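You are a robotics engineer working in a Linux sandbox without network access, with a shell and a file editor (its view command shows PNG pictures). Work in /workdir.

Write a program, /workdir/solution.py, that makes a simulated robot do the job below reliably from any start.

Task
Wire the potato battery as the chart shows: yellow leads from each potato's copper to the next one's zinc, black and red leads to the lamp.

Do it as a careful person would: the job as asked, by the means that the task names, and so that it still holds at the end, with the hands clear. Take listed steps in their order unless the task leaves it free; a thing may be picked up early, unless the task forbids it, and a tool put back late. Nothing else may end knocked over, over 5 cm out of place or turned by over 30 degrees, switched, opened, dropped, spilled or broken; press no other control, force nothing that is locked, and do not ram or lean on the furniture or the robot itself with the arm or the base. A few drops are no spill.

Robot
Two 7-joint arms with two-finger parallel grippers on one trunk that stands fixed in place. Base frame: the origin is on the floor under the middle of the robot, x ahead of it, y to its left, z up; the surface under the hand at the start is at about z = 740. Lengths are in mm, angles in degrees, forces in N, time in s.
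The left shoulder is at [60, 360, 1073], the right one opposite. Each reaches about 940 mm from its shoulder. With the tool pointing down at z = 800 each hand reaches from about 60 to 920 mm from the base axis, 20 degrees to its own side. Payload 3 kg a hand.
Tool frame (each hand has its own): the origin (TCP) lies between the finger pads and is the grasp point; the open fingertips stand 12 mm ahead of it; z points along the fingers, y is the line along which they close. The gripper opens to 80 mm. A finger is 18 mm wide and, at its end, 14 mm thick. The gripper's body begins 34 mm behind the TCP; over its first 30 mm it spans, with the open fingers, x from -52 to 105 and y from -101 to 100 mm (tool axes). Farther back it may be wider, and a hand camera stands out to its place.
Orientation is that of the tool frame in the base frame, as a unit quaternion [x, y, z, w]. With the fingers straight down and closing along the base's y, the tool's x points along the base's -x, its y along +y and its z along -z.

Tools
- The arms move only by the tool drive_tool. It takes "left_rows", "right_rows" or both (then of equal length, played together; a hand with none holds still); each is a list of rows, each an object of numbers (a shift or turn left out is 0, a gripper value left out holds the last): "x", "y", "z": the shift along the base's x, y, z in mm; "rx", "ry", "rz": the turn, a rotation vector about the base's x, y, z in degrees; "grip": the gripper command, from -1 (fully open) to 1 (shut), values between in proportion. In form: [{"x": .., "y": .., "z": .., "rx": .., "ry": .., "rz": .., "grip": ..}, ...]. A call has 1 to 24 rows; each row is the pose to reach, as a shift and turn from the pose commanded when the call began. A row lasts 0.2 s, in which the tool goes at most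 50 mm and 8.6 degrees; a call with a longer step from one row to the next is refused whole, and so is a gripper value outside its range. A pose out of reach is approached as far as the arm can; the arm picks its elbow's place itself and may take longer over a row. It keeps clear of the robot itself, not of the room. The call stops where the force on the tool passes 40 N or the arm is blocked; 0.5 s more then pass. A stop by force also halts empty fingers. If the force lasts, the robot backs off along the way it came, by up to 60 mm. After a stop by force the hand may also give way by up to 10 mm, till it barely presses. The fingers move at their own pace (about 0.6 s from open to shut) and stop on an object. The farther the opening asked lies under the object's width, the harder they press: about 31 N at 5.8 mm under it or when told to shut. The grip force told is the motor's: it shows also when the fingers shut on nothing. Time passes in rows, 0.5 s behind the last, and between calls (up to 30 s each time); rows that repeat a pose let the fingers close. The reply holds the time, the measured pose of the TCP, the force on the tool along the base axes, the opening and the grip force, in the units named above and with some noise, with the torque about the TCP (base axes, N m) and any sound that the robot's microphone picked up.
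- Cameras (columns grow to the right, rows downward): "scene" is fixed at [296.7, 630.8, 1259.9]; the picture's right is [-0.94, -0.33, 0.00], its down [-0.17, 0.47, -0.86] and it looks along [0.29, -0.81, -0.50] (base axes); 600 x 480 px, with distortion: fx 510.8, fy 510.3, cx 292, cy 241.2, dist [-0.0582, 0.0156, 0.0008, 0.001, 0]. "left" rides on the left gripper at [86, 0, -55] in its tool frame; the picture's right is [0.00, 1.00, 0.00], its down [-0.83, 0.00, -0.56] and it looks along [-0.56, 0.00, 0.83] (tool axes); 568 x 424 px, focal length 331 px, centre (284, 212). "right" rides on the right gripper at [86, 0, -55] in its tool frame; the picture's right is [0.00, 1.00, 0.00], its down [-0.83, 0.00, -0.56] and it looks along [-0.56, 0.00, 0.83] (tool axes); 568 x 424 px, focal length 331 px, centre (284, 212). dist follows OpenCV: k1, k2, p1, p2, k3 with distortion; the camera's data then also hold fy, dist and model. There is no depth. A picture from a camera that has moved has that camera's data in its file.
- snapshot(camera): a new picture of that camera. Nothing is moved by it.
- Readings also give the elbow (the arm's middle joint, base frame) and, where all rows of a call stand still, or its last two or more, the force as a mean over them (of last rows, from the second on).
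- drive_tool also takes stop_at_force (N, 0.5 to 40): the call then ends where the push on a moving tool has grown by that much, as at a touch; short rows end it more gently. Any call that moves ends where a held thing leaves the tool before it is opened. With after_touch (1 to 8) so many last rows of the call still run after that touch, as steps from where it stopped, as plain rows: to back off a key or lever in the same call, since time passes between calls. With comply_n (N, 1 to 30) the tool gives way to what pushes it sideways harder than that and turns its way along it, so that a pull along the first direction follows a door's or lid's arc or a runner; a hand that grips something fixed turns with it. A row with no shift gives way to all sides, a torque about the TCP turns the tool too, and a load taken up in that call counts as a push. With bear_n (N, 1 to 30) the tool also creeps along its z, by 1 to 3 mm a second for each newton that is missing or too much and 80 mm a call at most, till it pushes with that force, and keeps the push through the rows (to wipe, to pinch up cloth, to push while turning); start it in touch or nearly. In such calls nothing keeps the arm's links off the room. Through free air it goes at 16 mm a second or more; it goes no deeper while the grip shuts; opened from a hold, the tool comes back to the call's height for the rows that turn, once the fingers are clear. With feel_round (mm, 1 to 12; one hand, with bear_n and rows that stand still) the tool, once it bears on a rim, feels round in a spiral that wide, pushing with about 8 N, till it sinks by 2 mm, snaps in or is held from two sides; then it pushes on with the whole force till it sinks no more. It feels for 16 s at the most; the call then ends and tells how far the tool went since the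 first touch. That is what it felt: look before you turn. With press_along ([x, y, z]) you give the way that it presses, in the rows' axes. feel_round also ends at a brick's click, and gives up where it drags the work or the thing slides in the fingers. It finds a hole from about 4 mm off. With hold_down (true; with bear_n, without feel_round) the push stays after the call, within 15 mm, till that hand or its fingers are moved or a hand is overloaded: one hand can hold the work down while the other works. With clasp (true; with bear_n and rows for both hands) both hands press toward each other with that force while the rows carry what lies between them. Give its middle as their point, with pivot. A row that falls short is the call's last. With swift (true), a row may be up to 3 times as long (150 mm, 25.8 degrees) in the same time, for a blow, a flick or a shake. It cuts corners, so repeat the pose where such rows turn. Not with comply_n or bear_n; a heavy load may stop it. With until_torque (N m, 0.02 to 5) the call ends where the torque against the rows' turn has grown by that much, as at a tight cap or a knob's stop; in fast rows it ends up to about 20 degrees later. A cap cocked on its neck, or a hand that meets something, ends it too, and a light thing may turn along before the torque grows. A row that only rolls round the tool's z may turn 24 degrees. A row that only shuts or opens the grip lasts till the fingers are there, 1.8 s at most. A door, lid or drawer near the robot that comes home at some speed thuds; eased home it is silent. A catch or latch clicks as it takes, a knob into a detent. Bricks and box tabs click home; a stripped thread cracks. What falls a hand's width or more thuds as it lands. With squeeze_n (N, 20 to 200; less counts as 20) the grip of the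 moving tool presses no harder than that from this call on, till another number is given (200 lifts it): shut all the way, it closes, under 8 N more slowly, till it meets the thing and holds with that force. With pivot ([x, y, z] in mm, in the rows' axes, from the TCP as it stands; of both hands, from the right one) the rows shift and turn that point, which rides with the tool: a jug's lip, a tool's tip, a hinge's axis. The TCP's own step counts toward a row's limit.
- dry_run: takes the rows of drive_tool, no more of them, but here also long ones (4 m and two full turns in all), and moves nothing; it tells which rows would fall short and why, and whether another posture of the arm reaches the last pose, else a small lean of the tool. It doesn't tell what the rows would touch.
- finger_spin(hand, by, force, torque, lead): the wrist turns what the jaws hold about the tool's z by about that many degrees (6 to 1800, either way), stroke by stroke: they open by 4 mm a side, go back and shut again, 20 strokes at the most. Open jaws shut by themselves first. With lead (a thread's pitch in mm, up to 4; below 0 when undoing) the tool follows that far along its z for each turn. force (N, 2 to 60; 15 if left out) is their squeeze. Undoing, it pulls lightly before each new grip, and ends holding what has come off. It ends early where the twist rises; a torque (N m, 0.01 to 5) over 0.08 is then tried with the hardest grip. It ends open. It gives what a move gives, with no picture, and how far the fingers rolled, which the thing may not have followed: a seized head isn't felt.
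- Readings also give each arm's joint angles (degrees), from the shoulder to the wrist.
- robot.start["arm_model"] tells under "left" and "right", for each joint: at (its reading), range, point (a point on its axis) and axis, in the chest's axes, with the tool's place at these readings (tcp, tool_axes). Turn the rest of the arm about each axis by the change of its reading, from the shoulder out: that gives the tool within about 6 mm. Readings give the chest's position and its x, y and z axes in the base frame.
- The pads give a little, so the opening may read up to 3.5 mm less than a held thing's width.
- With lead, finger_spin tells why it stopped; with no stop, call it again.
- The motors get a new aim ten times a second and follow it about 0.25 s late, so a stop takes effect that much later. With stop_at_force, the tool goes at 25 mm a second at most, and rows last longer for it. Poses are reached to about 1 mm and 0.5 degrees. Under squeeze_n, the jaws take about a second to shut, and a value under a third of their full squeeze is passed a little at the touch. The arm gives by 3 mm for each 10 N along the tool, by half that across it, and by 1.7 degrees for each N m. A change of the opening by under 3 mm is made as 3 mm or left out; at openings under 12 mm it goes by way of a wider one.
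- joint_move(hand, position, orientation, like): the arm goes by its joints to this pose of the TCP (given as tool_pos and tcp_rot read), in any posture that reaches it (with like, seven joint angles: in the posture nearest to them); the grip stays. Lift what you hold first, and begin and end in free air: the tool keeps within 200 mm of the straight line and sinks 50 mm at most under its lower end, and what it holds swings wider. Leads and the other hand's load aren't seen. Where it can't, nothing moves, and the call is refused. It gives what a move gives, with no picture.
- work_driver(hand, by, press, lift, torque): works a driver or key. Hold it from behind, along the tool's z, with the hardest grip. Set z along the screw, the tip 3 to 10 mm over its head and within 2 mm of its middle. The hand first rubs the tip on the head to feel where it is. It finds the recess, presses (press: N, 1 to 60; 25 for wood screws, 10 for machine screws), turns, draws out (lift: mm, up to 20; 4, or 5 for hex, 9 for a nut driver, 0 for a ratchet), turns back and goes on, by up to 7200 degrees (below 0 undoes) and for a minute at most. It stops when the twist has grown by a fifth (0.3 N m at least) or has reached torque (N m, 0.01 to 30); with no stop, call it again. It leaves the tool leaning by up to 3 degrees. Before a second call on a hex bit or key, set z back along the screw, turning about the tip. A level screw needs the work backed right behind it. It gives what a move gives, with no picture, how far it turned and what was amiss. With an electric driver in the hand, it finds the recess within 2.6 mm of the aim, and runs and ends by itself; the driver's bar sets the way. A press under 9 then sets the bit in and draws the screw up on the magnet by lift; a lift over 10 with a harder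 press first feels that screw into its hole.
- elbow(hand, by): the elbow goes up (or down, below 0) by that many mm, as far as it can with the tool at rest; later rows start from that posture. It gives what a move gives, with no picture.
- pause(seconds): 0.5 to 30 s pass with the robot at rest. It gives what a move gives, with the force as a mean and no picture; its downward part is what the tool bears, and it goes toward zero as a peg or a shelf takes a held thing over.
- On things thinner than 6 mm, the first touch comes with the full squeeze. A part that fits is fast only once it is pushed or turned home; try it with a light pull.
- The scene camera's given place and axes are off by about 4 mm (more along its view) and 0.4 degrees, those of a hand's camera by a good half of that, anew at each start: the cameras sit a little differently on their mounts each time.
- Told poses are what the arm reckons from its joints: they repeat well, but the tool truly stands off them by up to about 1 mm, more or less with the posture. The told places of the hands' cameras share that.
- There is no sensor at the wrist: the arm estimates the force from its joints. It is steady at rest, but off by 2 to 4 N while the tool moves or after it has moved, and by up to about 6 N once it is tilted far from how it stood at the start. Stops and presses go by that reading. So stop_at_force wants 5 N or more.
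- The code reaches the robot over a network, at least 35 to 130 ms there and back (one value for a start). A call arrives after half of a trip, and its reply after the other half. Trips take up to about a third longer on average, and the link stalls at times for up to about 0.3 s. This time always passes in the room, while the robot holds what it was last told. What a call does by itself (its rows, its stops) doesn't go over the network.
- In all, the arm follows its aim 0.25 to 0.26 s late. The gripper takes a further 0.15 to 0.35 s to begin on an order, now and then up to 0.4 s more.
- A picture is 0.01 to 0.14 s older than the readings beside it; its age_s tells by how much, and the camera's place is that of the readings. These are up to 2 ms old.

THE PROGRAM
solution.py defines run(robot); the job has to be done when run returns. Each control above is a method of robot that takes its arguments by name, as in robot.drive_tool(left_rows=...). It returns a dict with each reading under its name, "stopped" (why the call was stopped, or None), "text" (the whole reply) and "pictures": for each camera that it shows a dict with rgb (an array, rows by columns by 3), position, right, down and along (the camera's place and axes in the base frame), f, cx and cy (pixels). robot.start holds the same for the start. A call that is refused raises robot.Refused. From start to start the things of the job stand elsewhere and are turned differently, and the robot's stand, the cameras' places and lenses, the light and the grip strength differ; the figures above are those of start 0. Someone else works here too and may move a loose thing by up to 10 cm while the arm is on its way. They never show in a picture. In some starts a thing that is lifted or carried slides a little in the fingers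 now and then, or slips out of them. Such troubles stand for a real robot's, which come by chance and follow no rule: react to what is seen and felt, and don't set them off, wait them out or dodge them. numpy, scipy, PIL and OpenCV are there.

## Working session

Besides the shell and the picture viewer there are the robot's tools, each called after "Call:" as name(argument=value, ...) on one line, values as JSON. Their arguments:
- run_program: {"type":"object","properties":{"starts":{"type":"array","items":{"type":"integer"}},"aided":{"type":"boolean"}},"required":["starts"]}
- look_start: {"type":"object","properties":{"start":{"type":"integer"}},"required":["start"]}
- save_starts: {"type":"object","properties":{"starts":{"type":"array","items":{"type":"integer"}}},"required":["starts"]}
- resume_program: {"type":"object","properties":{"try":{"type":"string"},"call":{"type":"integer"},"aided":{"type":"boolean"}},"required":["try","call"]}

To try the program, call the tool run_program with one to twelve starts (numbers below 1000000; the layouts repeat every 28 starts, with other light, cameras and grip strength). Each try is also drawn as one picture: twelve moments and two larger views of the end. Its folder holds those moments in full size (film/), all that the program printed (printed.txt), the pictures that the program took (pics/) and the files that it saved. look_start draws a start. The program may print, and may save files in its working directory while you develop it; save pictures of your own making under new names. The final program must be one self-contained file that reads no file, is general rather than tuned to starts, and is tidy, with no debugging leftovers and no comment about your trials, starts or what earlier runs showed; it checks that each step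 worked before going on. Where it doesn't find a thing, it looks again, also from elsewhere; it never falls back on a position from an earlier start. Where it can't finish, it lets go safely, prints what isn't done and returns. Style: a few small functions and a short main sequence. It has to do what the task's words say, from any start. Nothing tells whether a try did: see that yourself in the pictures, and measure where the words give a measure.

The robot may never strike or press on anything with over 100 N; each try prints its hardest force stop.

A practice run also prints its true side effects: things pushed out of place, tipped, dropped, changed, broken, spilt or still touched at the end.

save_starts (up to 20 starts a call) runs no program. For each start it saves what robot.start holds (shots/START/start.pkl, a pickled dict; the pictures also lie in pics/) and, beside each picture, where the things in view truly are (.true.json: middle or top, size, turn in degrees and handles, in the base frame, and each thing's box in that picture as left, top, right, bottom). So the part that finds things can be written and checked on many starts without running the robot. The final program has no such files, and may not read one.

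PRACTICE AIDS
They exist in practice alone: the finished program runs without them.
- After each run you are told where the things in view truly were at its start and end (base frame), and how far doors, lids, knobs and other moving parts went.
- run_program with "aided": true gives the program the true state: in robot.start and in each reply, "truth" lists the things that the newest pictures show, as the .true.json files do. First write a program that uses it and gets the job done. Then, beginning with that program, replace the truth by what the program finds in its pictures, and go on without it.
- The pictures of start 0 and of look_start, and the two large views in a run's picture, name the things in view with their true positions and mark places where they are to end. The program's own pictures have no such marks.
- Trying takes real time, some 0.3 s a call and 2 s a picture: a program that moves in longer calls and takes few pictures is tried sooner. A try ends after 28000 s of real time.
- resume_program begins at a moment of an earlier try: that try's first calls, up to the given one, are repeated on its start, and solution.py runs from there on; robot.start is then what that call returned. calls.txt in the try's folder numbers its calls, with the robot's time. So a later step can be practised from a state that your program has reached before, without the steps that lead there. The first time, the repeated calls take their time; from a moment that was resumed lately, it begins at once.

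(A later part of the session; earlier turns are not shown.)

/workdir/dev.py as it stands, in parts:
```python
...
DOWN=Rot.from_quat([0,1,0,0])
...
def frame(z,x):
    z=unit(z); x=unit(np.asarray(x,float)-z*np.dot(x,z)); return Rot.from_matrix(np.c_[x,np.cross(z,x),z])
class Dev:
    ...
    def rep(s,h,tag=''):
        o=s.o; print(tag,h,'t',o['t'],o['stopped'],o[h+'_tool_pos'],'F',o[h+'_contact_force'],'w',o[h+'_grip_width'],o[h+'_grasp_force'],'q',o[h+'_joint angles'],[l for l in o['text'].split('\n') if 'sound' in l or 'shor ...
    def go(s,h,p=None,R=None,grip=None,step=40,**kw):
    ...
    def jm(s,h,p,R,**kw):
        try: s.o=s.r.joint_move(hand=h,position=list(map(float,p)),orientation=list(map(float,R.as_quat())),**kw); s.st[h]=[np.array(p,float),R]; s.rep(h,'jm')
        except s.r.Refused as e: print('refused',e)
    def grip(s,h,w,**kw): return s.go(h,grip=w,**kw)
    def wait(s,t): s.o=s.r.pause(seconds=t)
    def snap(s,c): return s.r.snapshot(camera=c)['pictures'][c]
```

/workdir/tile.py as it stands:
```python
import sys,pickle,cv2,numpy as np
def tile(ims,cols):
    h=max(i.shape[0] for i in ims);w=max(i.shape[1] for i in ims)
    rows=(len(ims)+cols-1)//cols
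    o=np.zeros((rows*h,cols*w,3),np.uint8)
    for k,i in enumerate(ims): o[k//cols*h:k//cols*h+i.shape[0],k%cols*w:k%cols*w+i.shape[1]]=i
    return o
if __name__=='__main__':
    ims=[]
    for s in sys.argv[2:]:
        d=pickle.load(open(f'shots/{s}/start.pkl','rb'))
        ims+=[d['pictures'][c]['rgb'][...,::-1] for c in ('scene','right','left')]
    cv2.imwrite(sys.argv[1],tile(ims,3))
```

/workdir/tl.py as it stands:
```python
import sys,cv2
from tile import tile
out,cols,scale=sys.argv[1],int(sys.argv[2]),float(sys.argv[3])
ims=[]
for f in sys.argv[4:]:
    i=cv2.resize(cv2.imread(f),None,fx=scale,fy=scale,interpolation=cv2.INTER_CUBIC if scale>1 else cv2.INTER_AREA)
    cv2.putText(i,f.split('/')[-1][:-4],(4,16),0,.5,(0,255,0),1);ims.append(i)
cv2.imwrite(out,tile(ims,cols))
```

View /workdir/view/a.png

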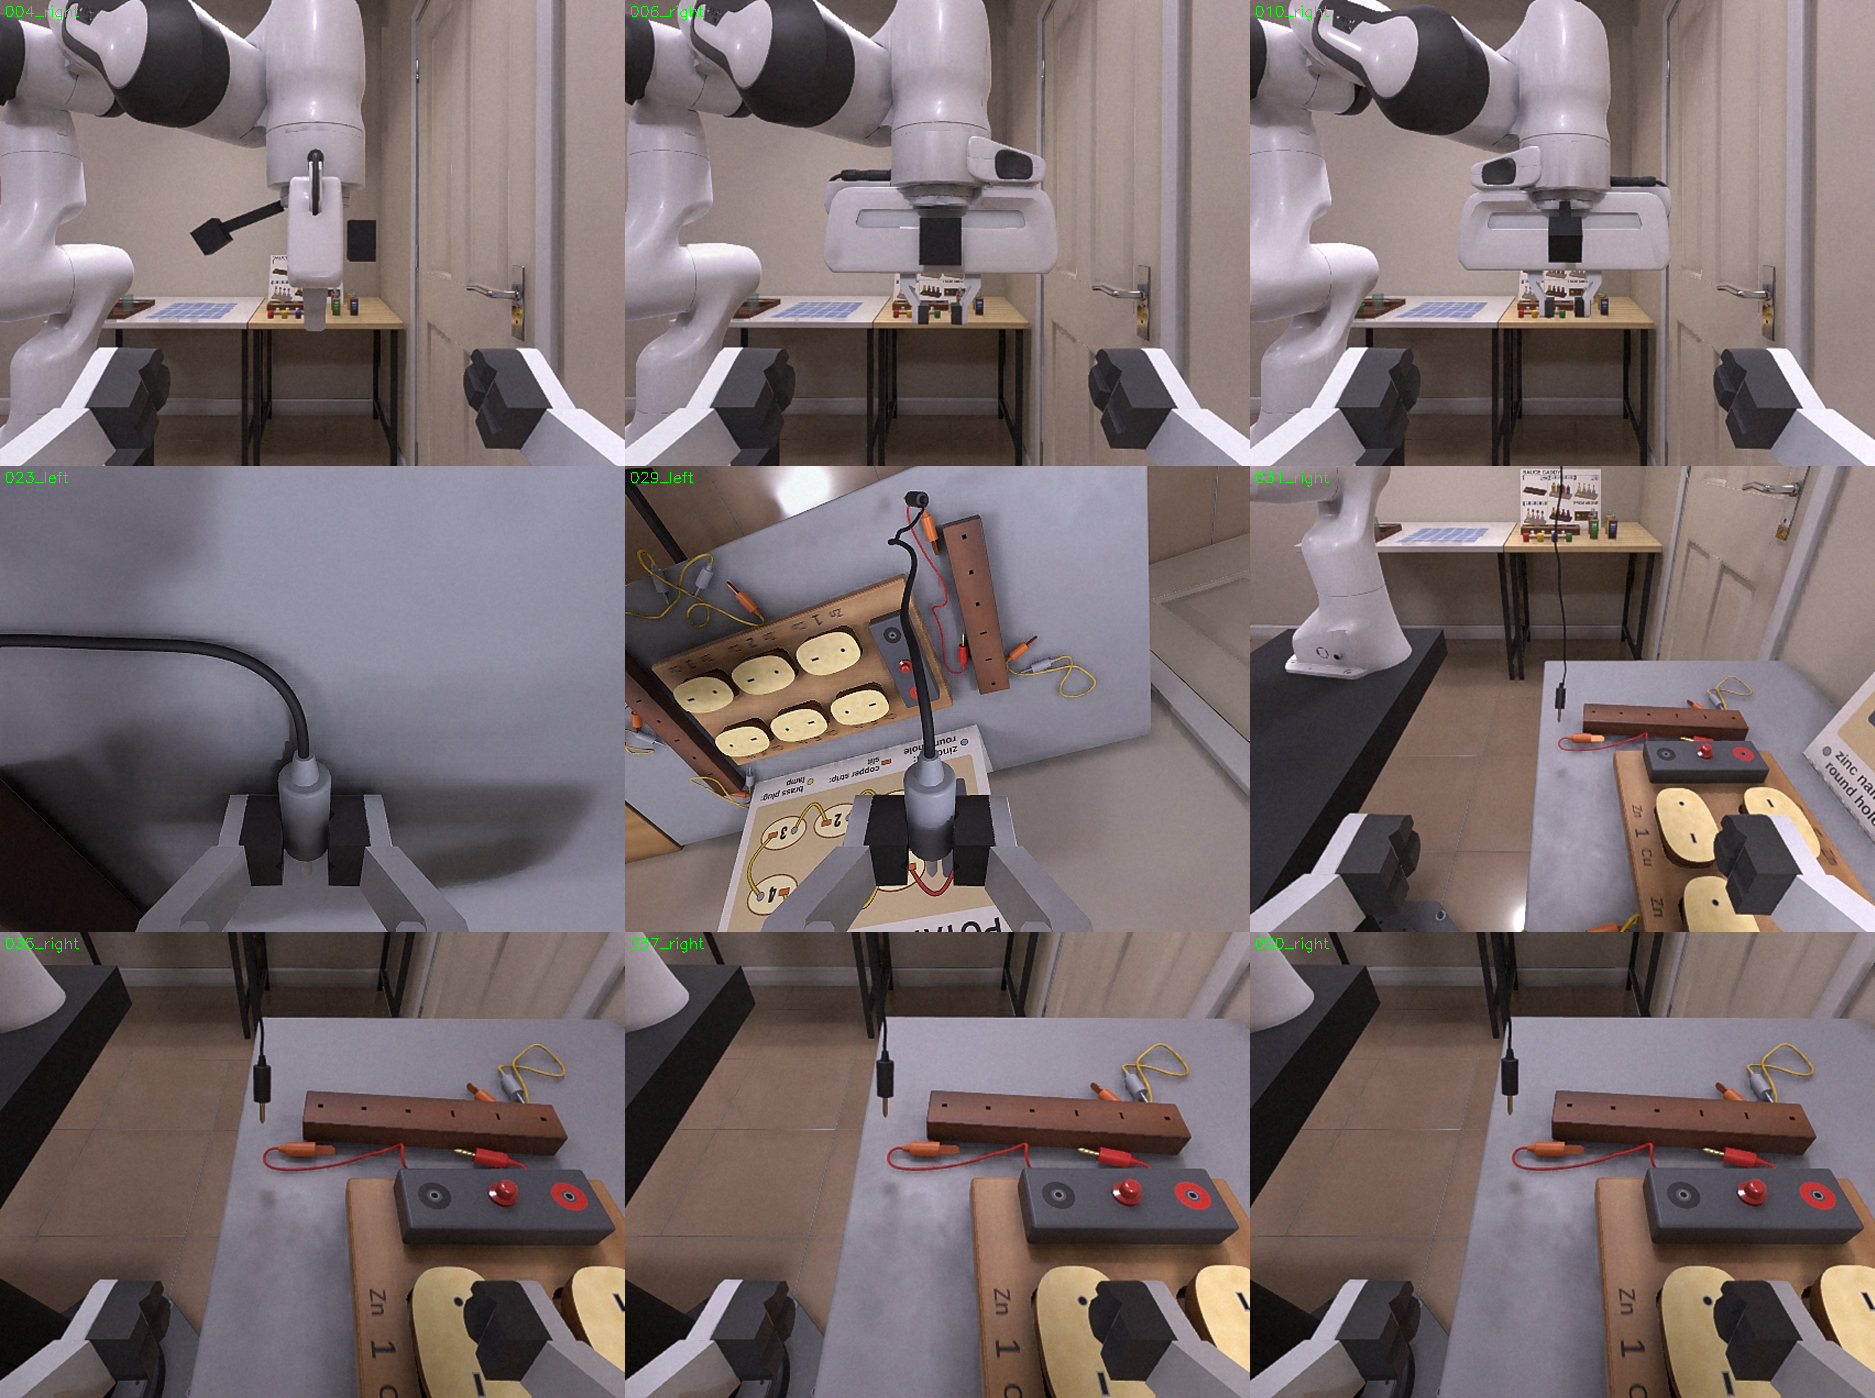

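```bash
cd /workdir; which gcc cc g++ clang; cat > kin.py <<'E'
import numpy as np,pickle
from scipy.spatial.transform import Rotation as Rot
from dev import frame,unit
S=pickle.load(open('/workdir/shots/0/start.pkl','rb'))
class Arm:
    def __init__(s,start,h):
        m=start['arm_model'][h]; A=np.array(start['chest axes']).T; c=np.array(start['chest position'])
        s.q0=np.radians(m['at']); s.lim=np.radians(m['range']); s.P=np.array(m['point'])@A.T+c; s.A=np.array(m['axis'])@A.T
        s.tcp=A@m['tcp']+c; s.R=A@np.array(m['tool_axes']).T
    def fk(s,q):
        R=np.eye(3);t=np.zeros(3);P=[];A=[]
        Ms=Rot.from_rotvec(s.A*(q-s.q0)[:,None]).as_matrix()
        for p,a,M in zip(s.P,s.A,Ms):
            P.append(R@p+t);A.append(R@a)
            t=t+R@(p-M@p);R=R@M
        return R@s.tcp+t,R@s.R,np.array(P),np.array(A)
    def ik(s,p,R,q,n=80):
        q=q.copy();mid=s.lim.mean(1);half=(s.lim[:,1]-s.lim[:,0])/2
        for i in range(n):
            t,M,P,A=s.fk(q)
            e=np.r_[(p-t)/300,Rot.from_matrix(R@M.T).as_rotvec()]
            J=np.r_[np.cross(A,t-P).T/300,A.T]
            Ji=J.T@np.linalg.inv(J@J.T+1e-3*np.eye(6))
            u=(q-mid)/half
            dq=Ji@e-(np.eye(7)-Ji@J)@(0.3*u**5+0.02*u)*(i<n-10)
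            q=np.clip(q+dq*min(1,.3/np.abs(dq).max()),s.lim[:,0],s.lim[:,1])
        return q,np.linalg.norm(e)*300,np.degrees(np.minimum(q-s.lim[:,0],s.lim[:,1]-q).min())
ARM={h:Arm(S,h) for h in ('left','right')}
def best(h,p,R):
    a=ARM[h];res=[]
    for q7 in (-150,-50,60):
      for q5 in (-60,60):
        q,e,m=a.ik(np.array(p,float),R.as_matrix(),np.radians([0,0,0,120,q5,80,q7]))
        res.append((e>2,-m,e,np.degrees(q).round()))
    res.sort(key=lambda r:r[:2]);return res[0]
if __name__=='__main__':
    for h,sg in (('left',1),('right',-1)):
        for az in (90,70,50,30):
            u=np.array([np.cos(np.radians(az)),-sg*np.sin(np.radians(az)),0]);Z=np.array([0,0,1.])
            for p in ([480,-50,980],[600,-50,980]):
                print(h,az,p,'side',best(h,p,frame(u,-Z))[1:])
            o='right' if h=='left' else 'left'
            for p in ([480,-50,1280],[480,-50,1000]):
              for t in (45,70):
                c,s=np.cos(np.radians(t)),np.sin(np.radians(t))
                zs=u*c-Z*s; d=-Z*c-u*s
                print('    V',t,p,'S',best(h,p,frame(zs,d))[1],'I in',best(o,p,frame(d,-zs))[1:], 'I out',best(o,p,frame(d,zs))[1])
E
python3 kin.py | sed 's/np.float64//g; s/\([0-9]\.[0-9]\)[0-9]*/\1/g'
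```

```text
left 90 [480, -50, 980] side ((-40.8), (5.7e-13), array([   6.,   18.,   23.,  133.,  112.,   71., -155.]))
left 90 [600, -50, 980] side ((-62.2), (3.2e-13), array([  -0.,   33.,   26.,  112.,  100.,   66., -147.]))
    V 45 [480, -50, 1280] S -62.7 I in ((-28.3), (6.1e-13), array([-31., -28.,  42., 117.,  64.,  82.,  91.])) I out -55.5
    V 70 [480, -50, 1280] S -78.3 I in ((-40.0), (8.4e-13), array([  5., -22.,  12., 128.,  79.,  71.,  79.])) I out -46.1
    V 45 [480, -50, 1000] S -43.8 I in ((-34.4), (6.7e-13), array([ 11.,  -3.,  18., 140.,  70.,  42.,  65.])) I out -34.4
    V 70 [480, -50, 1000] S -48.2 I in ((-32.7), (8.9e-13), array([ 10.,   1.,  11., 141.,  94.,  61.,  40.])) I out -32.7
left 70 [480, -50, 980] side ((-24.0), (2.4e-13), array([  16.,   12.,   19.,  140.,  140.,   66., -166.]))
left 70 [600, -50, 980] side ((-36.1), (4.6e-13), array([   5.,   26.,   24.,  120.,  128.,   58., -160.]))
    V 45 [480, -50, 1280] S -55.6 I in ((-36.4), (1.3e-12), array([ -8., -12.,  25., 108.,  50.,  88.,  83.])) I out -65.9
    V 70 [480, -50, 1280] S -74.1 I in ((-45.9), (5.5e-13), array([  5., -10.,   9., 116.,  71.,  91.,  73.])) I out -58.3
    V 45 [480, -50, 1000] S -41.9 I in ((-42.1), (4.9e-13), array([ 18.,   2.,   7., 132.,  56.,  58.,  58.])) I out -42.1
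    V 70 [480, -50, 1000] S -44.5 I in ((-43.4), (8.4e-13), array([ 15.,   9.,   2., 131.,  74.,  77.,  42.])) I out -43.4
left 50 [480, -50, 980] side ((-0.0), (133.5), array([  81.,   11.,  -38.,  146., -164.,   65., -170.]))
left 50 [600, -50, 980] side ((-4.3), (4.8e-13), array([  25.,   21.,    8.,  125.,  160.,   57., -172.]))
    V 45 [480, -50, 1280] S -51.7 I in ((-46.5), (5.1e-13), array([  7.,  -1.,  13.,  95.,  43., 101.,  72.])) I out -77.9
    V 70 [480, -50, 1280] S -72.1 I in ((-52.3), (3.4e-13), array([ 73.,   5., -62., 100.,  67., 113.,  67.])) I out -70.0
    V 45 [480, -50, 1000] S -31.2 I in ((-52.0), (4.2e-13), array([ 18.,   9.,   5., 122.,  45.,  72.,  50.])) I out -52.0
    V 70 [480, -50, 1000] S -42.7 I in ((-58.3), (4.0e-13), array([ 55.,  24., -43., 116.,  69., 103.,  36.])) I out -56.8
left 30 [480, -50, 980] side ((-7.4), (1.9e-13), array([  80.,   11.,  -30.,  143., -157.,   62., -185.]))
left 30 [600, -50, 980] side ((-2.0), (8.4e-13), array([ 105.,   49.,  -67.,  123., -162.,   46., -147.]))
    V 45 [480, -50, 1280] S -51.9 I in ((-58.4), (5.6e-13), array([ 21.,   9.,  -0.,  80.,  38., 117.,  61.])) I out -63.4
    V 70 [480, -50, 1280] S -72.5 I in ((-52.8), (3.8e-13), array([  9.,  16.,   8.,  81.,  56., 126.,  64.])) I out -54.7
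    V 45 [480, -50, 1000] S -24.7 I in ((-63.4), (2.6e-13), array([ 39.,  16., -17., 111.,  38.,  87.,  38.])) I out -62.6
    V 70 [480, -50, 1000] S -43.6 I in ((-71.3), (2.6e-13), array([ 17.,  28.,   2., 101.,  46., 105.,  37.])) I out -69.7
right 90 [480, -50, 980] side ((-33.3), (3.5e-13), array([   0.,   13.,   15.,  141.,  102.,   80., -154.]))
right 90 [600, -50, 980] side ((-55.3), (3.5e-13), array([ -10.,   28.,   24.,  119.,   93.,   75., -146.]))
    V 45 [480, -50, 1280] S -55.5 I in ((-20.0), (1.6e-13), array([-34., -23.,  57., 109.,  64.,  72.,  99.])) I out -62.7
    V 70 [480, -50, 1280] S -68.0 I in ((-37.3), (5.6e-13), array([ 13., -14.,  18., 121.,  81.,  58.,  82.])) I out -53.1
    V 45 [480, -50, 1000] S -34.4 I in ((-43.9), (7.2e-13), array([ 29.,   5.,  11., 130.,  71.,  34.,  72.])) I out -43.8
    V 70 [480, -50, 1000] S -37.4 I in ((-41.5), (1.7e-13), array([ 13.,   8.,  21., 132., 102.,  51.,  41.])) I out -41.5
right 70 [480, -50, 980] side ((-24.0), (1.0e-12), array([   8.,    6.,   13.,  150.,  128.,   73., -162.]))
right 70 [600, -50, 980] side ((-44.7), (5.4e-13), array([  -3.,   21.,   20.,  129.,  119.,   67., -157.]))
    V 45 [480, -50, 1280] S -47.8 I in ((-27.0), (4.3e-13), array([  6.,  -4.,  25., 101.,  47.,  77.,  92.])) I out -73.1
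    V 70 [480, -50, 1280] S -63.6 I in ((-42.0), (1.3e-13), array([ 12.,  -4.,  14., 110.,  73.,  79.,  77.])) I out -64.2
    V 45 [480, -50, 1000] S -30.7 I in ((-50.7), (2.7e-13), array([ 28.,   9.,   7., 123.,  59.,  51.,  65.])) I out -50.6
    V 70 [480, -50, 1000] S -33.7 I in ((-50.5), (2.7e-13), array([ 20.,  15.,   8., 123.,  81.,  68.,  45.])) I out -50.4
right 50 [480, -50, 980] side ((-5.9), (8.5e-13), array([   5.,    2.,   25.,  155.,  158.,   68., -172.]))
right 50 [600, -50, 980] side ((-15.2), (3.1e-13), array([  12.,   15.,   11.,  135.,  149.,   62., -167.]))
    V 45 [480, -50, 1280] S -43.1 I in ((-38.8), (2.5e-13), array([30.,  7., -1., 87., 44., 95., 80.])) I out -80.9
    V 70 [480, -50, 1280] S -61.1 I in ((-46.1), (3.9e-13), array([ 30.,   8.,  -6.,  93.,  68., 101.,  73.])) I out -80.3
    V 45 [480, -50, 1000] S -34.0 I in ((-60.9), (4.3e-13), array([ 28.,  16.,   5., 113.,  48.,  68.,  57.])) I out -60.6
    V 70 [480, -50, 1000] S -31.1 I in ((-65.1), (1.8e-13), array([ 54.,  27., -32., 109.,  75.,  96.,  43.])) I out -63.8
right 30 [480, -50, 980] side ((-0.0), (33.6), array([  26.,    1.,   13.,  156., -164.,   67., -184.]))
right 30 [600, -50, 980] side ((-0.0), (23.4), array([ 111.,   63.,  -76.,  135., -164.,   54., -126.]))
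    V 45 [480, -50, 1280] S -41.6 I in ((-54.2), (5.6e-13), array([ 55.,  22., -36.,  67.,  53., 119.,  65.])) I out -62.7
    V 70 [480, -50, 1280] S -60.6 I in ((-50.4), (5.5e-13), array([ 43.,  25., -26.,  71.,  72., 127.,  69.])) I out -63.6
    V 45 [480, -50, 1000] S -31.0 I in ((-74.0), (1.6e-13), array([ 47.,  24., -17., 100.,  44.,  87.,  45.])) I out -72.5
    V 70 [480, -50, 1000] S -30.3 I in ((-65.1), (2.4e-13), array([ 23.,  34.,   4.,  92.,  52., 101.,  45.])) I out -62.6which: no gcc in (/usr/local/sbin:/usr/local/bin:/usr/sbin:/usr/bin:/sbin:/bin)
which: no cc in (/usr/local/sbin:/usr/local/bin:/usr/sbin:/usr/bin:/sbin:/bin)
which: no g++ in (/usr/local/sbin:/usr/local/bin:/usr/sbin:/usr/bin:/sbin:/bin)
which: no clang in (/usr/local/sbin:/usr/local/bin:/usr/sbin:/usr/bin:/sbin:/bin)
```

```bash
cd /workdir; cat > io_.py <<'E'
import json,cv2,numpy as np
np.set_printoptions(precision=2,suppress=True,linewidth=170)
def load(f):
    f=f[:-4] if f.endswith('.png') else f
    p={k:(np.array(v,float) if isinstance(v,list) else v) for k,v in json.load(open(f+'.json')).items()}
    p['rgb']=np.ascontiguousarray(cv2.imread(f+'.png')[...,::-1]);return p
def ray(p,u,v):
    d=p['along']+p['right']*(u-p['cx'])/p['f']+p['down']*(v-p['cy'])/p['f'];return d/np.linalg.norm(d)
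def tri(obs):
    A=np.zeros((3,3));b=np.zeros(3)
    for p,u,v in obs:
        d=ray(p,u,v);M=np.eye(3)-np.outer(d,d);A+=M;b+=M@p['position']
    return np.linalg.solve(A,b)
def onz(p,u,v,z):
    d=ray(p,u,v);return p['position']+d*(z-p['position'][2])/d[2]
E
cat > solution.py <<'E'
import sys; sys.path.insert(0,'/workdir')
from dev import *
def run(robot):
    D=Dev(robot)
    D.go('right',[500,-450,1100])
    for x,y,z in ((560,50,1000),(640,-60,960),(520,-60,960),(640,-180,960),(520,-180,960)):
        D.go('left',[x,y,z],frame([-.2,0,-1],[-1,0,0])); D.snap('left')
    D.go('left',[500,0,900],frame([0,0,-1],[-1,0,0])); D.snap('left')
    D.go('left',[500,300,1100])
    for x,y,z in ((640,-60,960),(520,-60,960),(640,-200,960),(520,-200,960),(600,-330,960)):
        D.go('right',[x,y,z],frame([-.2,0,-1],[-1,0,0])); D.snap('right')
    D.go('right',[600,-330,1000])
    D.go('right',[600,-400,950],frame([0,.5,-1],[0,-1,0])); D.snap('right')
    D.go('right',[700,-450,950],frame([0,.5,-1],[0,-1,0])); D.snap('right')
    t=time.time()
    o=robot.dry_run(right_rows=[{'x':500.}]); print(time.time()-t,o)
    o=robot.dry_run(right_rows=[{'x':-100.},{'x':-100.,'rz':170.}]); print(time.time()-t,o)
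E
```

```text
(no output)
```

Call:
run_program(starts=[0])

```text
start 0: the program ran to its end; ended at 28 s after 31 calls; force stops 0; side effects: none; picture: runs/008_start0/film.png
truly, at the start (base frame, mm): black lead middle [454.0, 121.0, 748.0]; black lamp plug middle [465.0, 39.0, 746.0], turned -12.0 degrees; zinc nail plug middle [514.0, 225.0, 746.0], turned 71.0 degrees; red lead middle [550.0, 76.0, 746.0]; red lamp plug middle [630.0, 88.0, 746.0], turned 73.0 degrees; copper strip plug middle [473.0, 96.0, 746.0], turned 88.0 degrees; yellow lead middle [716.0, 210.0, 746.0]; copper strip plug middle [654.0, 167.0, 746.0], turned 6.0 degrees; zinc nail plug middle [690.0, 181.0, 746.0], turned -176.0 degrees; yellow lead middle [424.0, -277.0, 753.0]; copper strip plug middle [430.0, -364.0, 746.0], turned 142.0 degrees; zinc nail plug middle [432.0, -193.0, 747.0], turned -157.0 degrees; yellow lead middle [451.0, -207.0, 755.0]; copper strip plug middle [468.0, -159.0, 746.0], turned 104.0 degrees; zinc nail plug middle [419.0, -246.0, 746.0], turned -113.0 degrees; yellow lead middle [596.0, -464.0, 755.0]
truly, at the end (base frame, mm): black lead middle [454.0, 121.0, 748.0]; black lamp plug middle [465.0, 39.0, 746.0], turned -12.0 degrees; zinc nail plug middle [514.0, 225.0, 746.0], turned 71.0 degrees; red lead middle [550.0, 76.0, 746.0]; red lamp plug middle [630.0, 88.0, 746.0], turned 73.0 degrees; copper strip plug middle [473.0, 96.0, 746.0], turned 88.0 degrees; yellow lead middle [716.0, 210.0, 746.0]; copper strip plug middle [654.0, 167.0, 746.0], turned 6.0 degrees; zinc nail plug middle [690.0, 181.0, 746.0], turned -176.0 degrees; yellow lead middle [424.0, -277.0, 753.0]; copper strip plug middle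 [430.0, -364.0, 746.0], turned 142.0 degrees; zinc nail plug middle [432.0, -193.0, 747.0], turned -157.0 degrees; yellow lead middle [451.0, -207.0, 755.0]; copper strip plug middle [468.0, -159.0, 746.0], turned 104.0 degrees; zinc nail plug middle [419.0, -246.0, 746.0], turned -113.0 degrees; yellow lead middle [596.0, -464.0, 755.0]
6.4, -18.4, -4.7, 134.1, -1.7, 64.3, -10.2]
right_elbow: [37.1, -364.0, 1399.0]
left joints allow a turn about the tool's z of: [250.0, -80.0]
chest position: [0.0, -0.1, 1073.1]
chest axes: [[1.0, 0.0, 0.0], [0.0, 1.0, 0.0], [0.0, 0.0, 1.0]]
go e=0.4 a=0.2 left t 9.1 None [519.6, -180.1, 960.1] F [-0.6, -1.3, -0.1] w 79.9 0.1 q [41.1, 40.2, 9.0, 75.2, 2.6, 72.5, 47.5] []
go e=1.0 a=0.4 left t 10.8 None [500.3, 0.9, 900.2] F [-2.5, -1.0, 0.9] w 79.9 0.1 q [34.4, 17.1, 4.8, 123.4, -1.9, 39.3, 40.3] []
go e=0.8 a=0.4 left t 13.4 None [499.9, 300.8, 1100.1] F [-0.8, -1.7, 0.6] w 79.9 0.0 q [17.5, -19.5, -9.1, 134.8, -3.0, 64.5, 9.9] []
go e=0.5 a=0.4 right t 16.2 None [640.3, -60.3, 960.3] F [0.7, 0.7, -0.1] w 79.9 0.1 q [15.2, 31.1, 13.3, 90.2, -2.0, 69.7, 28.2] []
go e=0.1 a=0.2 right t 17.6 None [519.9, -60.1, 960.0] F [1.5, 1.2, -1.2] w 79.9 0.0 q [15.9, 13.2, 16.3, 117.6, 2.5, 59.3, 30.7] []
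go e=0.4 a=0.1 right t 19.2 None [640.0, -199.7, 960.3] F [-1.0, -0.7, -2.4] w 79.9 0.1 q [6.4, 22.1, 9.2, 103.6, -0.5, 65.6, 15.5] []
go e=0.2 a=0.2 right t 20.8 None [519.8, -199.9, 960.0] F [-0.3, -2.0, -0.3] w 79.9 0.1 q [7.2, 3.8, 11.1, 129.6, 3.1, 57.4, 16.4] []
go e=0.7 a=0.1 right t 22.2 None [599.6, -330.3, 960.5] F [-3.2, 1.5, -1.6] w 79.9 0.0 q [-0.8, 12.3, 3.9, 117.7, -0.3, 61.4, 3.2] []
go e=0.2 a=0.3 right t 23.2 None [600.1, -330.1, 999.8] F [-0.3, -1.8, -2.4] w 79.9 0.0 q [-0.7, 9.4, 3.9, 115.5, -0.2, 66.4, 3.3] []
go e=0.4 a=0.4 right t 26.3 None [600.0, -399.7, 950.3] F [-0.6, -1.4, -1.9] w 79.9 0.0 q [-17.1, 11.3, 6.2, 123.5, 31.3, 55.0, -121.5] []
go e=0.5 a=0.1 right t 27.8 None [699.7, -449.8, 949.6] F [-0.2, -0.7, -2.4] w 79.9 0.2 q [-18.2, 28.2, 4.6, 97.9, 26.4, 63.5, -118.0] []
0.17401933670043945 {'stopped': None, 'text': 'right hand would fall short: row 1 (row 1: the arm is stretched; short by 358.0 mm and 0.0 degrees; no clear posture reaches the last pose from here)', 'right hand would fall short': 'row 1 (row 1: the arm is stretched; short by 358.0 mm and 0.0 degrees; no clear posture reaches the last pose from here)', 'pictures': {}}
0.5277352333068848 {'stopped': None, 'text': 'right hand would fall short: row 2 (row 2: joint 7 at its end (1 is at the shoulder); short by 0.0 mm and 10.0 degrees; another posture of the arm reaches the last pose)', 'right hand would fall short': 'row 2 (row 2: joint 7 at its end (1 is at the shoulder); short by 0.0 mm and 10.0 degrees; another posture of the arm reaches the last pose)', 'pictures': {}}
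```

```bash
cd /workdir/runs/008_start0/; grep -n "go e" printed.txt | cut -c1-200 | head -7; cd pics; python3 ../../../tl.py ../../../view/a.png 3 1 $(ls *.png | grep -v 000_ | sed -n '1,3p;6,8p;11,13p')
```

```text
1:go e=1.0 a=0.2 right t 1.4 None [499.5, -450.7, 1099.4] F [0.8, -0.6, -1.5] w 79.9 0.1 q [-6.4, -18.4, -4.9, 134.1, -1.6, 64.2, -10.4] []
2:go e=0.8 a=0.1 left t 2.9 None [560.5, 49.4, 999.7] F [-1.5, 0.2, 0.0] w 79.9 0.1 q [26.1, 16.5, 4.5, 105.7, 4.7, 67.8, 28.3] []
3:go e=0.8 a=0.3 left t 4.3 None [640.3, -60.5, 960.5] F [-0.5, 0.0, -1.4] w 79.9 0.0 q [30.7, 43.5, 5.5, 68.8, 2.5, 77.2, 34.2] []
4:go e=0.8 a=0.3 left t 5.7 None [519.6, -59.6, 959.5] F [0.8, -0.4, -0.7] w 79.9 0.1 q [33.5, 24.1, 8.0, 101.1, 4.4, 63.5, 38.8] []
5:go e=24.3 a=0.2 left t 7.6 None [622.8, -162.9, 959.3] F [-0.5, 1.4, 1.8] w 79.9 0.1 q [38.6, 64.2, 7.1, 32.5, 1.1, 91.9, 42.1] ['left hand out of reach, approached as far as the arm can: row 5 (row
16:go e=0.4 a=0.2 left t 9.1 None [519.6, -180.1, 960.1] F [-0.6, -1.3, -0.1] w 79.9 0.1 q [41.1, 40.2, 9.0, 75.2, 2.6, 72.5, 47.5] []
17:go e=1.0 a=0.4 left t 10.8 None [500.3, 0.9, 900.2] F [-2.5, -1.0, 0.9] w 79.9 0.1 q [34.4, 17.1, 4.8, 123.4, -1.9, 39.3, 40.3] []
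```

View /workdir/view/a.png

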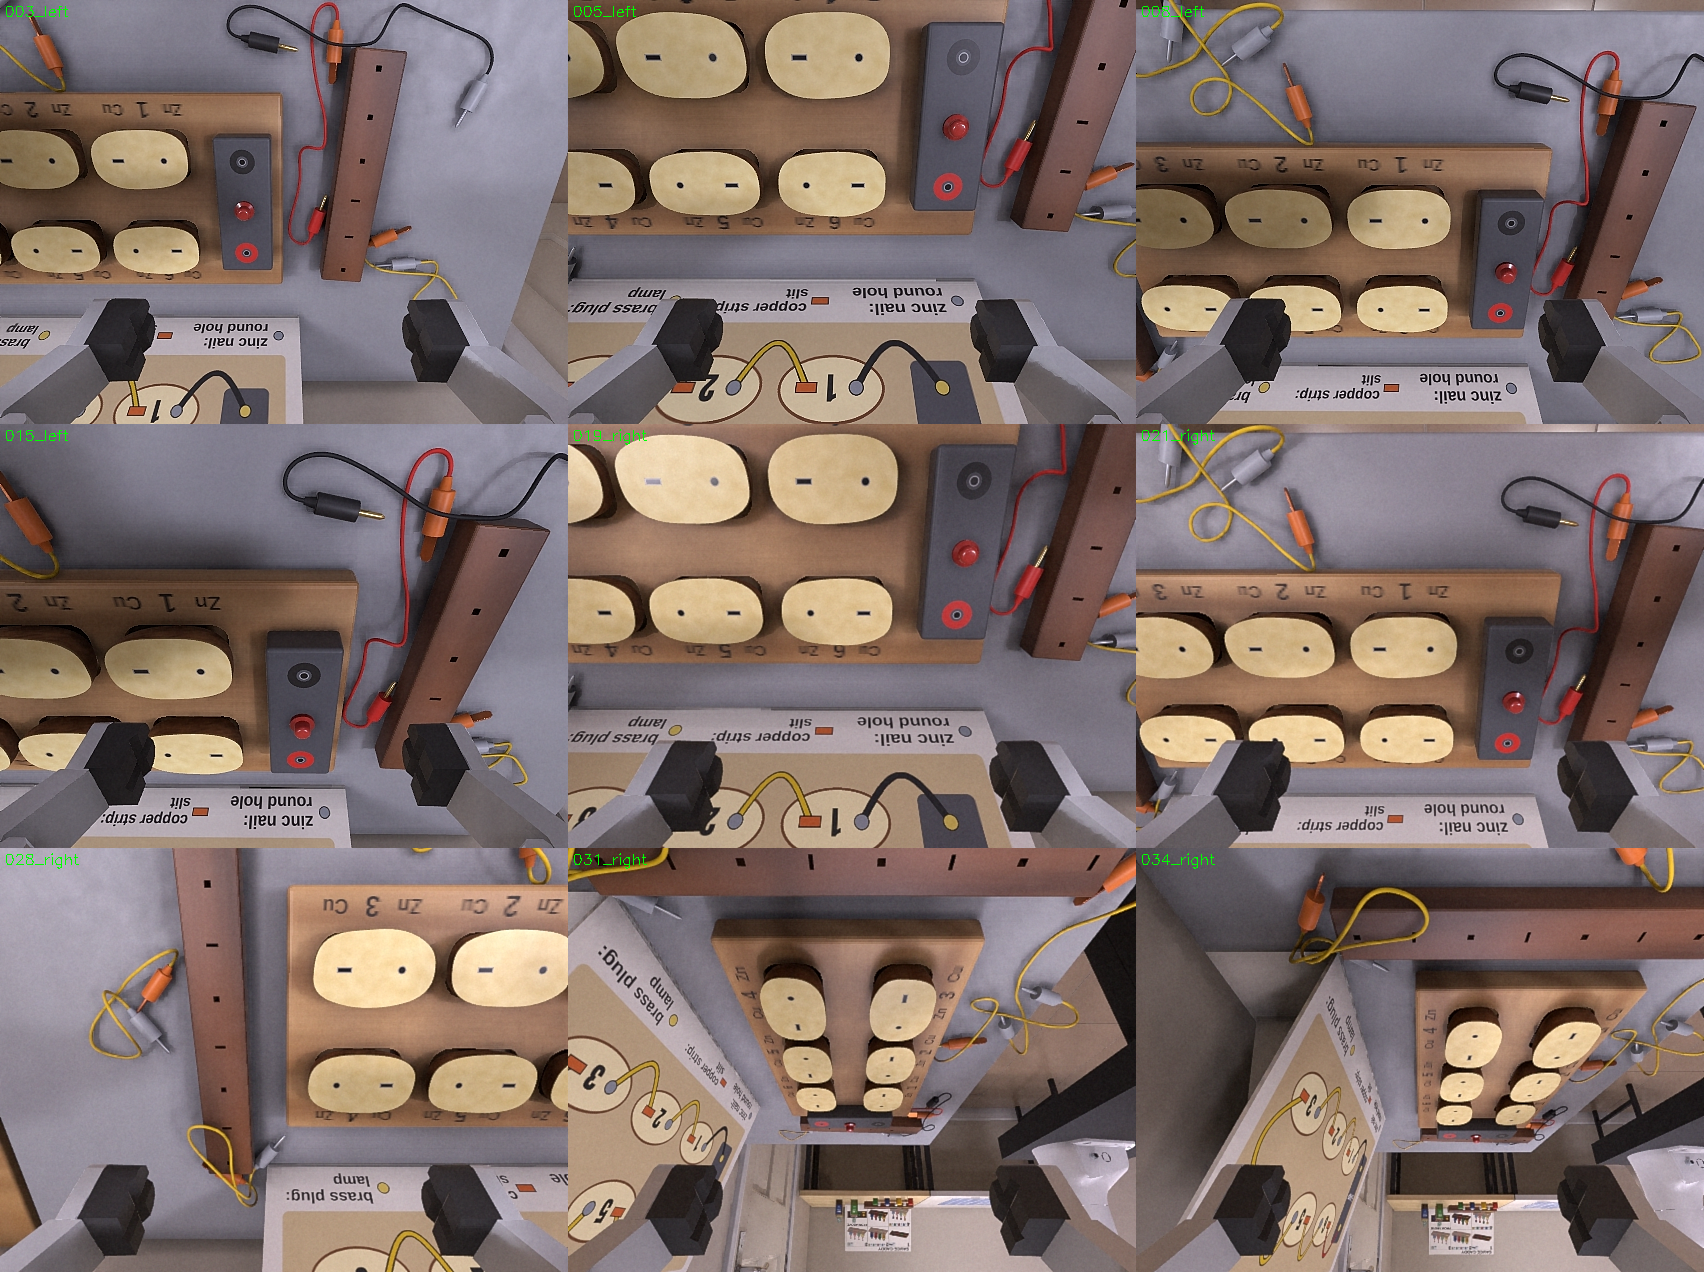

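```bash
cd /workdir; cat > m1.py <<'E'
from io_ import *
import glob
from scipy import ndimage as ni
P={f.split('/')[-1][:-4]:load(f) for f in sorted(glob.glob('runs/008_start0/pics/*.png')) if '000_' not in f}
def holes(p):
    im=p['rgb'].astype(float); yel=(im[...,1]-im[...,2])/(im.sum(2)+30)*3
    pot=(yel>.15)&(im[...,1]>.84*im[...,0])&(im[...,1]>90)
    pot=ni.binary_opening(pot,iterations=1)
    h=ni.binary_fill_holes(pot)&~pot
    L,n=ni.label(h);out=[]
    for i in range(1,n+1):
        m=L==i
        if 12<m.sum()<250:
            v,u=ni.center_of_mass(m);out.append((u,v))
    return out
for hand in ('left','right'):
    G=[]
    for k,p in P.items():
        if hand not in k: continue
        for u,v in holes(p):
            x=onz(p,u,v,793)
            for g in G:
                if np.linalg.norm(g[0]-x)<10: g[1].append((p,u,v));break
            else: G.append((x,[(p,u,v)]))
    print(hand)
    for x,o in sorted(G,key=lambda g:(g[0][0]>590,g[0][1])):
        if len(o)>2 and x[0]<660: print(tri(o),len(o))
def T(*a): return tri([(P[k],u,v) for k,u,v in a])
print('black sock',T(('003_left',242,162),('005_left',395,57),('008_left',375,223),('015_left',303,251)))
print('red sock',T(('003_left',246.5,253),('005_left',379.5,187),('008_left',364,313),('015_left',300,336)))
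print('led',T(('003_left',244,210),('005_left',389,127),('008_left',371,272),('015_left',302,303)))
print('box FL',T(('003_left',270,137),('005_left',435,24),('008_left',407,197),('015_left',342,222)))
print('box BR',T(('003_left',222,269),('005_left',343,209),('008_left',336,328),('015_left',269,348)))
print('board FL',T(('003_left',281,95),('008_left',415,149),('015_left',357,158)))
print('board BL',T(('003_left',282,282),('005_left',404,233),('008_left',387,336)))
print('rack hole',T(('003_left',362,161),('005_left',533,66),('008_left',493,216),('015_left',454,235)))
print('rack FL',T(('003_left',406,53),('015_left',549,108)))
print('rack FR',T(('003_left',354,48),('015_left',469,98)))
print('rack BL',T(('003_left',362,281),('005_left',497,231)))
print('chart BL',T(('003_left',299,318),('005_left',407,279),('008_left',393,366)))
p=P['028_right']
print('board FR',onz(p,288,38,762),'BR',onz(p,288,278,762),'chart',onz(p,266,317,741))
print('chart pt zinc1',T(('003_left',177,411),('005_left',288,387)), 'legend',T(('003_left',278,333),('005_left',390,300),('008_left',375,388)))
E
python3 m1.py
```

```text
left
[ 558.18 -194.29  784.57] 3
[ 553.53 -156.55  790.2 ] 4
[ 556.2  -150.91  785.76] 4
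[558.23 -96.23 784.49] 6
[558.36 -56.16 784.8 ] 5
[ 648.09 -292.53  784.55] 3
[ 648.18 -252.73  784.59] 4
[ 648.39 -194.71  783.84] 5
[ 648.3  -154.47  784.62] 5
[648.51 -96.39 784.14] 6
[648.62 -56.28 784.28] 5
right
[ 559.55 -291.24  788.96] 5
[ 559.87 -250.92  790.45] 5
[ 558.95 -191.7   794.3 ] 4
[ 559.05 -151.67  794.15] 5
[558.96 -93.59 794.06] 4
[559.16 -53.55 793.99] 3
[ 651.09 -291.88  789.71] 6
[ 651.   -251.67  790.01] 7
[ 649.15 -191.71  794.05] 4
[ 649.24 -151.81  793.88] 5
[649.01 -93.49 793.72] 4
[649.16 -53.88 794.15] 3
black sock [558.49  12.82 788.22]
red sock [648.87  12.7  788.2 ]
led [602.31  12.98 793.17]
box FL [538.38  37.41 783.2 ]
box BR [667.75 -12.75 786.68]
board FL [505.33  46.9  759.31]
board BL [700.54  47.29 762.75]
rack hole [563.56 122.75 764.1 ]
rack FL [472.4  151.49 762.94]
rack FR [468.48 108.87 754.98]
rack BL [703.88 137.23 754.43]
chart BL [765.53  67.5  742.48]
board FR [ 504.59 -328.77  762.  ] BR [ 709.92 -328.    762.  ] chart [ 774.85 -351.73  741.  ]
chart pt zinc1 [798.27 -57.6  841.61] legend [770.76  41.95 766.61]
```

```bash
cd /workdir; cat >> dev.py <<'E'
    def jk(s,h,p,R):
        from kin import best
        s.jm(h,p,R,like=[float(x) for x in best(h,p,R)[3]])
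    def find(s,cam,name):
        o=s.r.snapshot(camera=cam); T=[t for t in o.get('truth',[]) if name in t['name']]
        T=max(T,key=lambda t:t['centre'][2]); print(T); return T
E
cat > solution.py <<'E'
import sys; sys.path.insert(0,'/workdir')
from dev import *
Z=np.array([0,0,1.]);Y=np.array([0,1.,0])
def run(robot):
    D=Dev(robot)
    c=np.array([514,225,753.5]); d=np.array([np.sin(np.radians(71)),-np.cos(np.radians(71)),0])
    R=frame([0,0,-1],-d)
    D.go('left',c+[0,0,50],R,grip=30)
    D.go('left',c,step=15)
    D.grip('left',0)
    D.go('left',[520,200,1100],step=30)
    D.go('left',[540,-30,1310],DOWN,step=30)
    D.jk('right',[510,-230,980],frame(Y,-Z)); D.wait(2)
    T=D.find('right','black lamp plug'); sh=np.array(T['centre'])-Z*6.5
    D.go('right',sh-Y*90,grip=40); D.snap('right')
    D.go('right',sh-Y*40); D.snap('right'); T=D.find('right','black lamp plug'); sh=np.array(T['centre'])-Z*6.5
    D.go('right',sh-Y*2); D.snap('right')
    D.grip('right',0); D.snap('right'); D.snap('left')
    # swap heights
    t=np.radians(50); zs=Y*np.cos(t)-Z*np.sin(t); d=-Z*np.cos(t)-Y*np.sin(t)
    H=np.array([520,-50,1280.])
    D.go('left',[520,170,1130])
    D.go('right',[520,-50,1150],frame(zs,d))
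    D.go('left',[520,170,1050])
    D.go('right',H)
    D.grip('left',60); D.wait(1); D.snap('left'); D.snap('scene')
    D.go('left',[520,220,1150])
    g=H+zs*2-d*22.5
    D.jk('left',g-d*110,frame(d,-zs)); D.grip('left',36); D.snap('left'); D.snap('right')
    D.go('left',g-d*40); D.snap('left');D.snap('right')
    D.go('left',g-d*15,step=10); D.snap('left')
    D.go('left',g,step=5); D.snap('left'); D.snap('right')
    D.grip('left',0); D.snap('left'); D.rep('right'); D.snap('right')
    D.grip('right',40); D.snap('left')
    D.go('right',H-zs*80+d*20); D.snap('left'); D.snap('right')
E
```

```text
(no output)
```

Call:
run_program(starts=[0], aided=true)

```text
start 0: the program ran to its end; ended at 46 s after 47 calls; force stops 0; side effects: pb lead black00 a is still touched; picture: runs/009_start0/film.png
truly, at the start (base frame, mm): black lead middle [454.0, 121.0, 748.0]; black lamp plug middle [465.0, 39.0, 746.0], turned -12.0 degrees; zinc nail plug middle [514.0, 225.0, 746.0], turned 71.0 degrees; red lead middle [550.0, 76.0, 746.0]; red lamp plug middle [630.0, 88.0, 746.0], turned 73.0 degrees; copper strip plug middle [473.0, 96.0, 746.0], turned 88.0 degrees; yellow lead middle [716.0, 210.0, 746.0]; copper strip plug middle [654.0, 167.0, 746.0], turned 6.0 degrees; zinc nail plug middle [690.0, 181.0, 746.0], turned -176.0 degrees; yellow lead middle [424.0, -277.0, 753.0]; copper strip plug middle [430.0, -364.0, 746.0], turned 142.0 degrees; zinc nail plug middle [432.0, -193.0, 747.0], turned -157.0 degrees; yellow lead middle [451.0, -207.0, 755.0]; copper strip plug middle [468.0, -159.0, 746.0], turned 104.0 degrees; zinc nail plug middle [419.0, -246.0, 746.0], turned -113.0 degrees; yellow lead middle [596.0, -464.0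, 755.0]
truly, at the end (base frame, mm): black lead middle [518.0, -7.0, 1143.0]; black lamp plug middle [520.0, -44.0, 1283.0], turned 173.0 degrees; zinc nail plug middle [520.0, -5.0, 963.0], turned 144.0 degrees; red lead middle [551.0, 77.0, 746.0]; copper strip plug middle [473.0, 99.0, 746.0], turned 87.0 degrees; yellow lead middle [716.0, 210.0, 746.0]; copper strip plug middle [654.0, 167.0, 746.0], turned 9.0 degrees; zinc nail plug middle [690.0, 181.0, 746.0], turned -176.0 degrees; yellow lead middle [424.0, -277.0, 753.0]; copper strip plug middle [430.0, -364.0, 746.0], turned 142.0 degrees; zinc nail plug middle [432.0, -193.0, 747.0], turned -157.0 degrees; yellow lead middle [451.0, -207.0, 755.0]; copper strip plug middle [468.0, -159.0, 746.0], turned 104.0 degrees; zinc nail plug middle [419.0, -246.0, 746.0], turned -113.0 degrees; yellow lead middle [596.0, -464.0, 755.0]; copper strip plug middle [582.0, -441.0, 746.0], turned -151.0 degrees
40.1 0.1 q [9.3, 15.5, 1.6, 138.2, 99.5, 84.8, -154.3] []
{'name': 'black lamp plug', 'centre': [499.0, -36.0, 975.0], 'size': [13.0, 13.0, 51.0], 'yaw': 161.0, 'tilt': 20, 'foot_top_z': [948.0, 1002.0]}
go e=0.2 a=0.2 right t 22.3 None [499.1, -38.2, 968.4] F [-0.5, -4.1, -4.5] w 40.1 0.0 q [11.9, 16.5, 4.2, 136.5, 103.8, 81.7, -154.4] []
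go e=0.2 a=0.2 right t 23.5 None [499.1, -38.2, 968.4] F [-0.4, -4.0, -4.7] w 11.8 31.1 q [11.9, 16.5, 4.2, 136.5, 103.8, 81.7, -154.4] []
go e=0.6 a=0.2 left t 25.6 None [519.6, 170.1, 1129.5] F [-1.4, 0.1, -0.5] w 12.0 31.1 q [18.0, -10.8, 4.2, 122.0, 0.8, 68.9, 21.6] []
go e=0.9 a=0.4 right t 27.5 None [520.4, -50.8, 1150.1] F [0.0, -2.4, -4.6] w 11.8 31.0 q [15.0, -9.7, 9.6, 124.8, 46.7, 55.7, -89.3] []
go e=0.6 a=0.2 left t 28.8 None [520.2, 170.2, 1050.5] F [-0.9, -1.4, 0.6] w 12.0 30.8 q [17.8, -7.0, 4.5, 129.9, 0.6, 57.2, 21.8] []
go e=0.4 a=0.4 right t 30.2 None [520.0, -49.7, 1279.7] F [0.1, -0.3, -5.0] w 12.0 30.6 q [14.0, -12.0, 8.4, 109.9, 40.8, 69.8, -77.8] []
go e=0.4 a=0.3 left t 31.7 None [520.3, 169.9, 1049.8] F [-0.2, -1.5, -0.4] w 59.8 0.0 q [17.8, -7.1, 4.6, 130.1, 0.3, 56.9, 22.2] []
go e=0.6 a=0.2 left t 34.5 None [520.1, 220.6, 1150.0] F [-0.7, -0.4, -0.5] w 59.8 0.0 q [18.9, -14.3, -1.9, 122.6, -0.4, 71.6, 17.1] []
jm left t 37.2 None [520.2, 53.0, 1363.6] F [-0.1, -1.7, -0.2] w 59.8 0.2 q [-21.4, -14.8, 34.1, 100.9, 57.4, 82.0, 99.1] []
go e=0.5 a=0.4 left t 38.4 None [520.3, 53.2, 1363.6] F [-0.1, -1.6, -0.3] w 35.8 0.1 q [-21.3, -14.8, 34.1, 101.0, 57.4, 81.9, 99.0] []
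go e=0.6 a=0.4 left t 39.4 None [519.6, -0.4, 1318.9] F [0.3, -1.0, 3.1] w 35.8 0.1 q [-18.6, -12.6, 39.6, 105.0, 57.4, 72.0, 99.0] []
go e=0.4 a=0.4 left t 40.7 None [520.1, -19.9, 1302.2] F [1.2, -1.2, 2.3] w 35.8 0.1 q [-17.6, -10.9, 41.8, 105.9, 57.0, 68.1, 99.1] []
go e=0.6 a=0.4 left t 41.9 None [519.7, -31.4, 1293.5] F [0.3, -0.4, 1.8] w 35.8 0.0 q [-17.0, -9.9, 43.0, 106.2, 56.7, 65.9, 99.4] []
go e=0.5 a=0.3 left t 43.4 None [519.8, -31.5, 1293.4] F [0.6, -0.4, 1.7] w 12.0 30.7 q [-17.0, -9.9, 43.0, 106.2, 56.7, 65.8, 99.3] []
 right t 43.4 None [520.0, -49.8, 1279.8] F [-0.1, -0.7, -2.5] w 12.0 30.5 q [14.0, -12.0, 8.3, 109.9, 41.0, 69.8, -77.9] []
go e=0.3 a=0.3 right t 44.4 None [520.0, -49.8, 1279.8] F [0.0, -0.9, -2.2] w 40.1 0.0 q [14.0, -12.0, 8.3, 109.9, 41.0, 69.8, -77.9] []
go e=0.6 a=0.3 right t 45.6 None [520.2, -116.2, 1328.5] F [0.0, -1.7, -1.4] w 40.1 0.0 q [11.2, -14.5, 2.9, 105.2, 39.7, 80.4, -79.4] []
```

```bash
cd /workdir/runs/009_start0/; grep "name" printed.txt; cd pics; ls *.png | tr '\n' ' '; python3 ../../../tl.py ../../../view/a.png 4 .85 $(ls *.png | grep -v 000_ | sed -n '1,3p;5,6p;8,9p;11,12p;15,20p')  ../film/10*
```

```text
{'name': 'black lamp plug', 'centre': [499.0, -36.0, 975.0], 'size': [13.0, 13.0, 51.0], 'yaw': 161.0, 'tilt': 20, 'foot_top_z': [948.0, 1002.0]}
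{'name': 'black lamp plug', 'centre': [499.0, -36.0, 975.0], 'size': [13.0, 13.0, 51.0], 'yaw': 161.0, 'tilt': 20, 'foot_top_z': [948.0, 1002.0]}
000_left.png 000_right.png 000_scene.png 010_right.png 012_right.png 015_right.png 016_right.png 018_right.png 020_right.png 021_left.png 030_left.png 031_scene.png 036_left.png 037_right.png 039_left.png 040_right.png 042_left.png 044_left.png 045_right.png 047_left.png 049_right.png 051_left.png 053_left.png 054_right.png 
```

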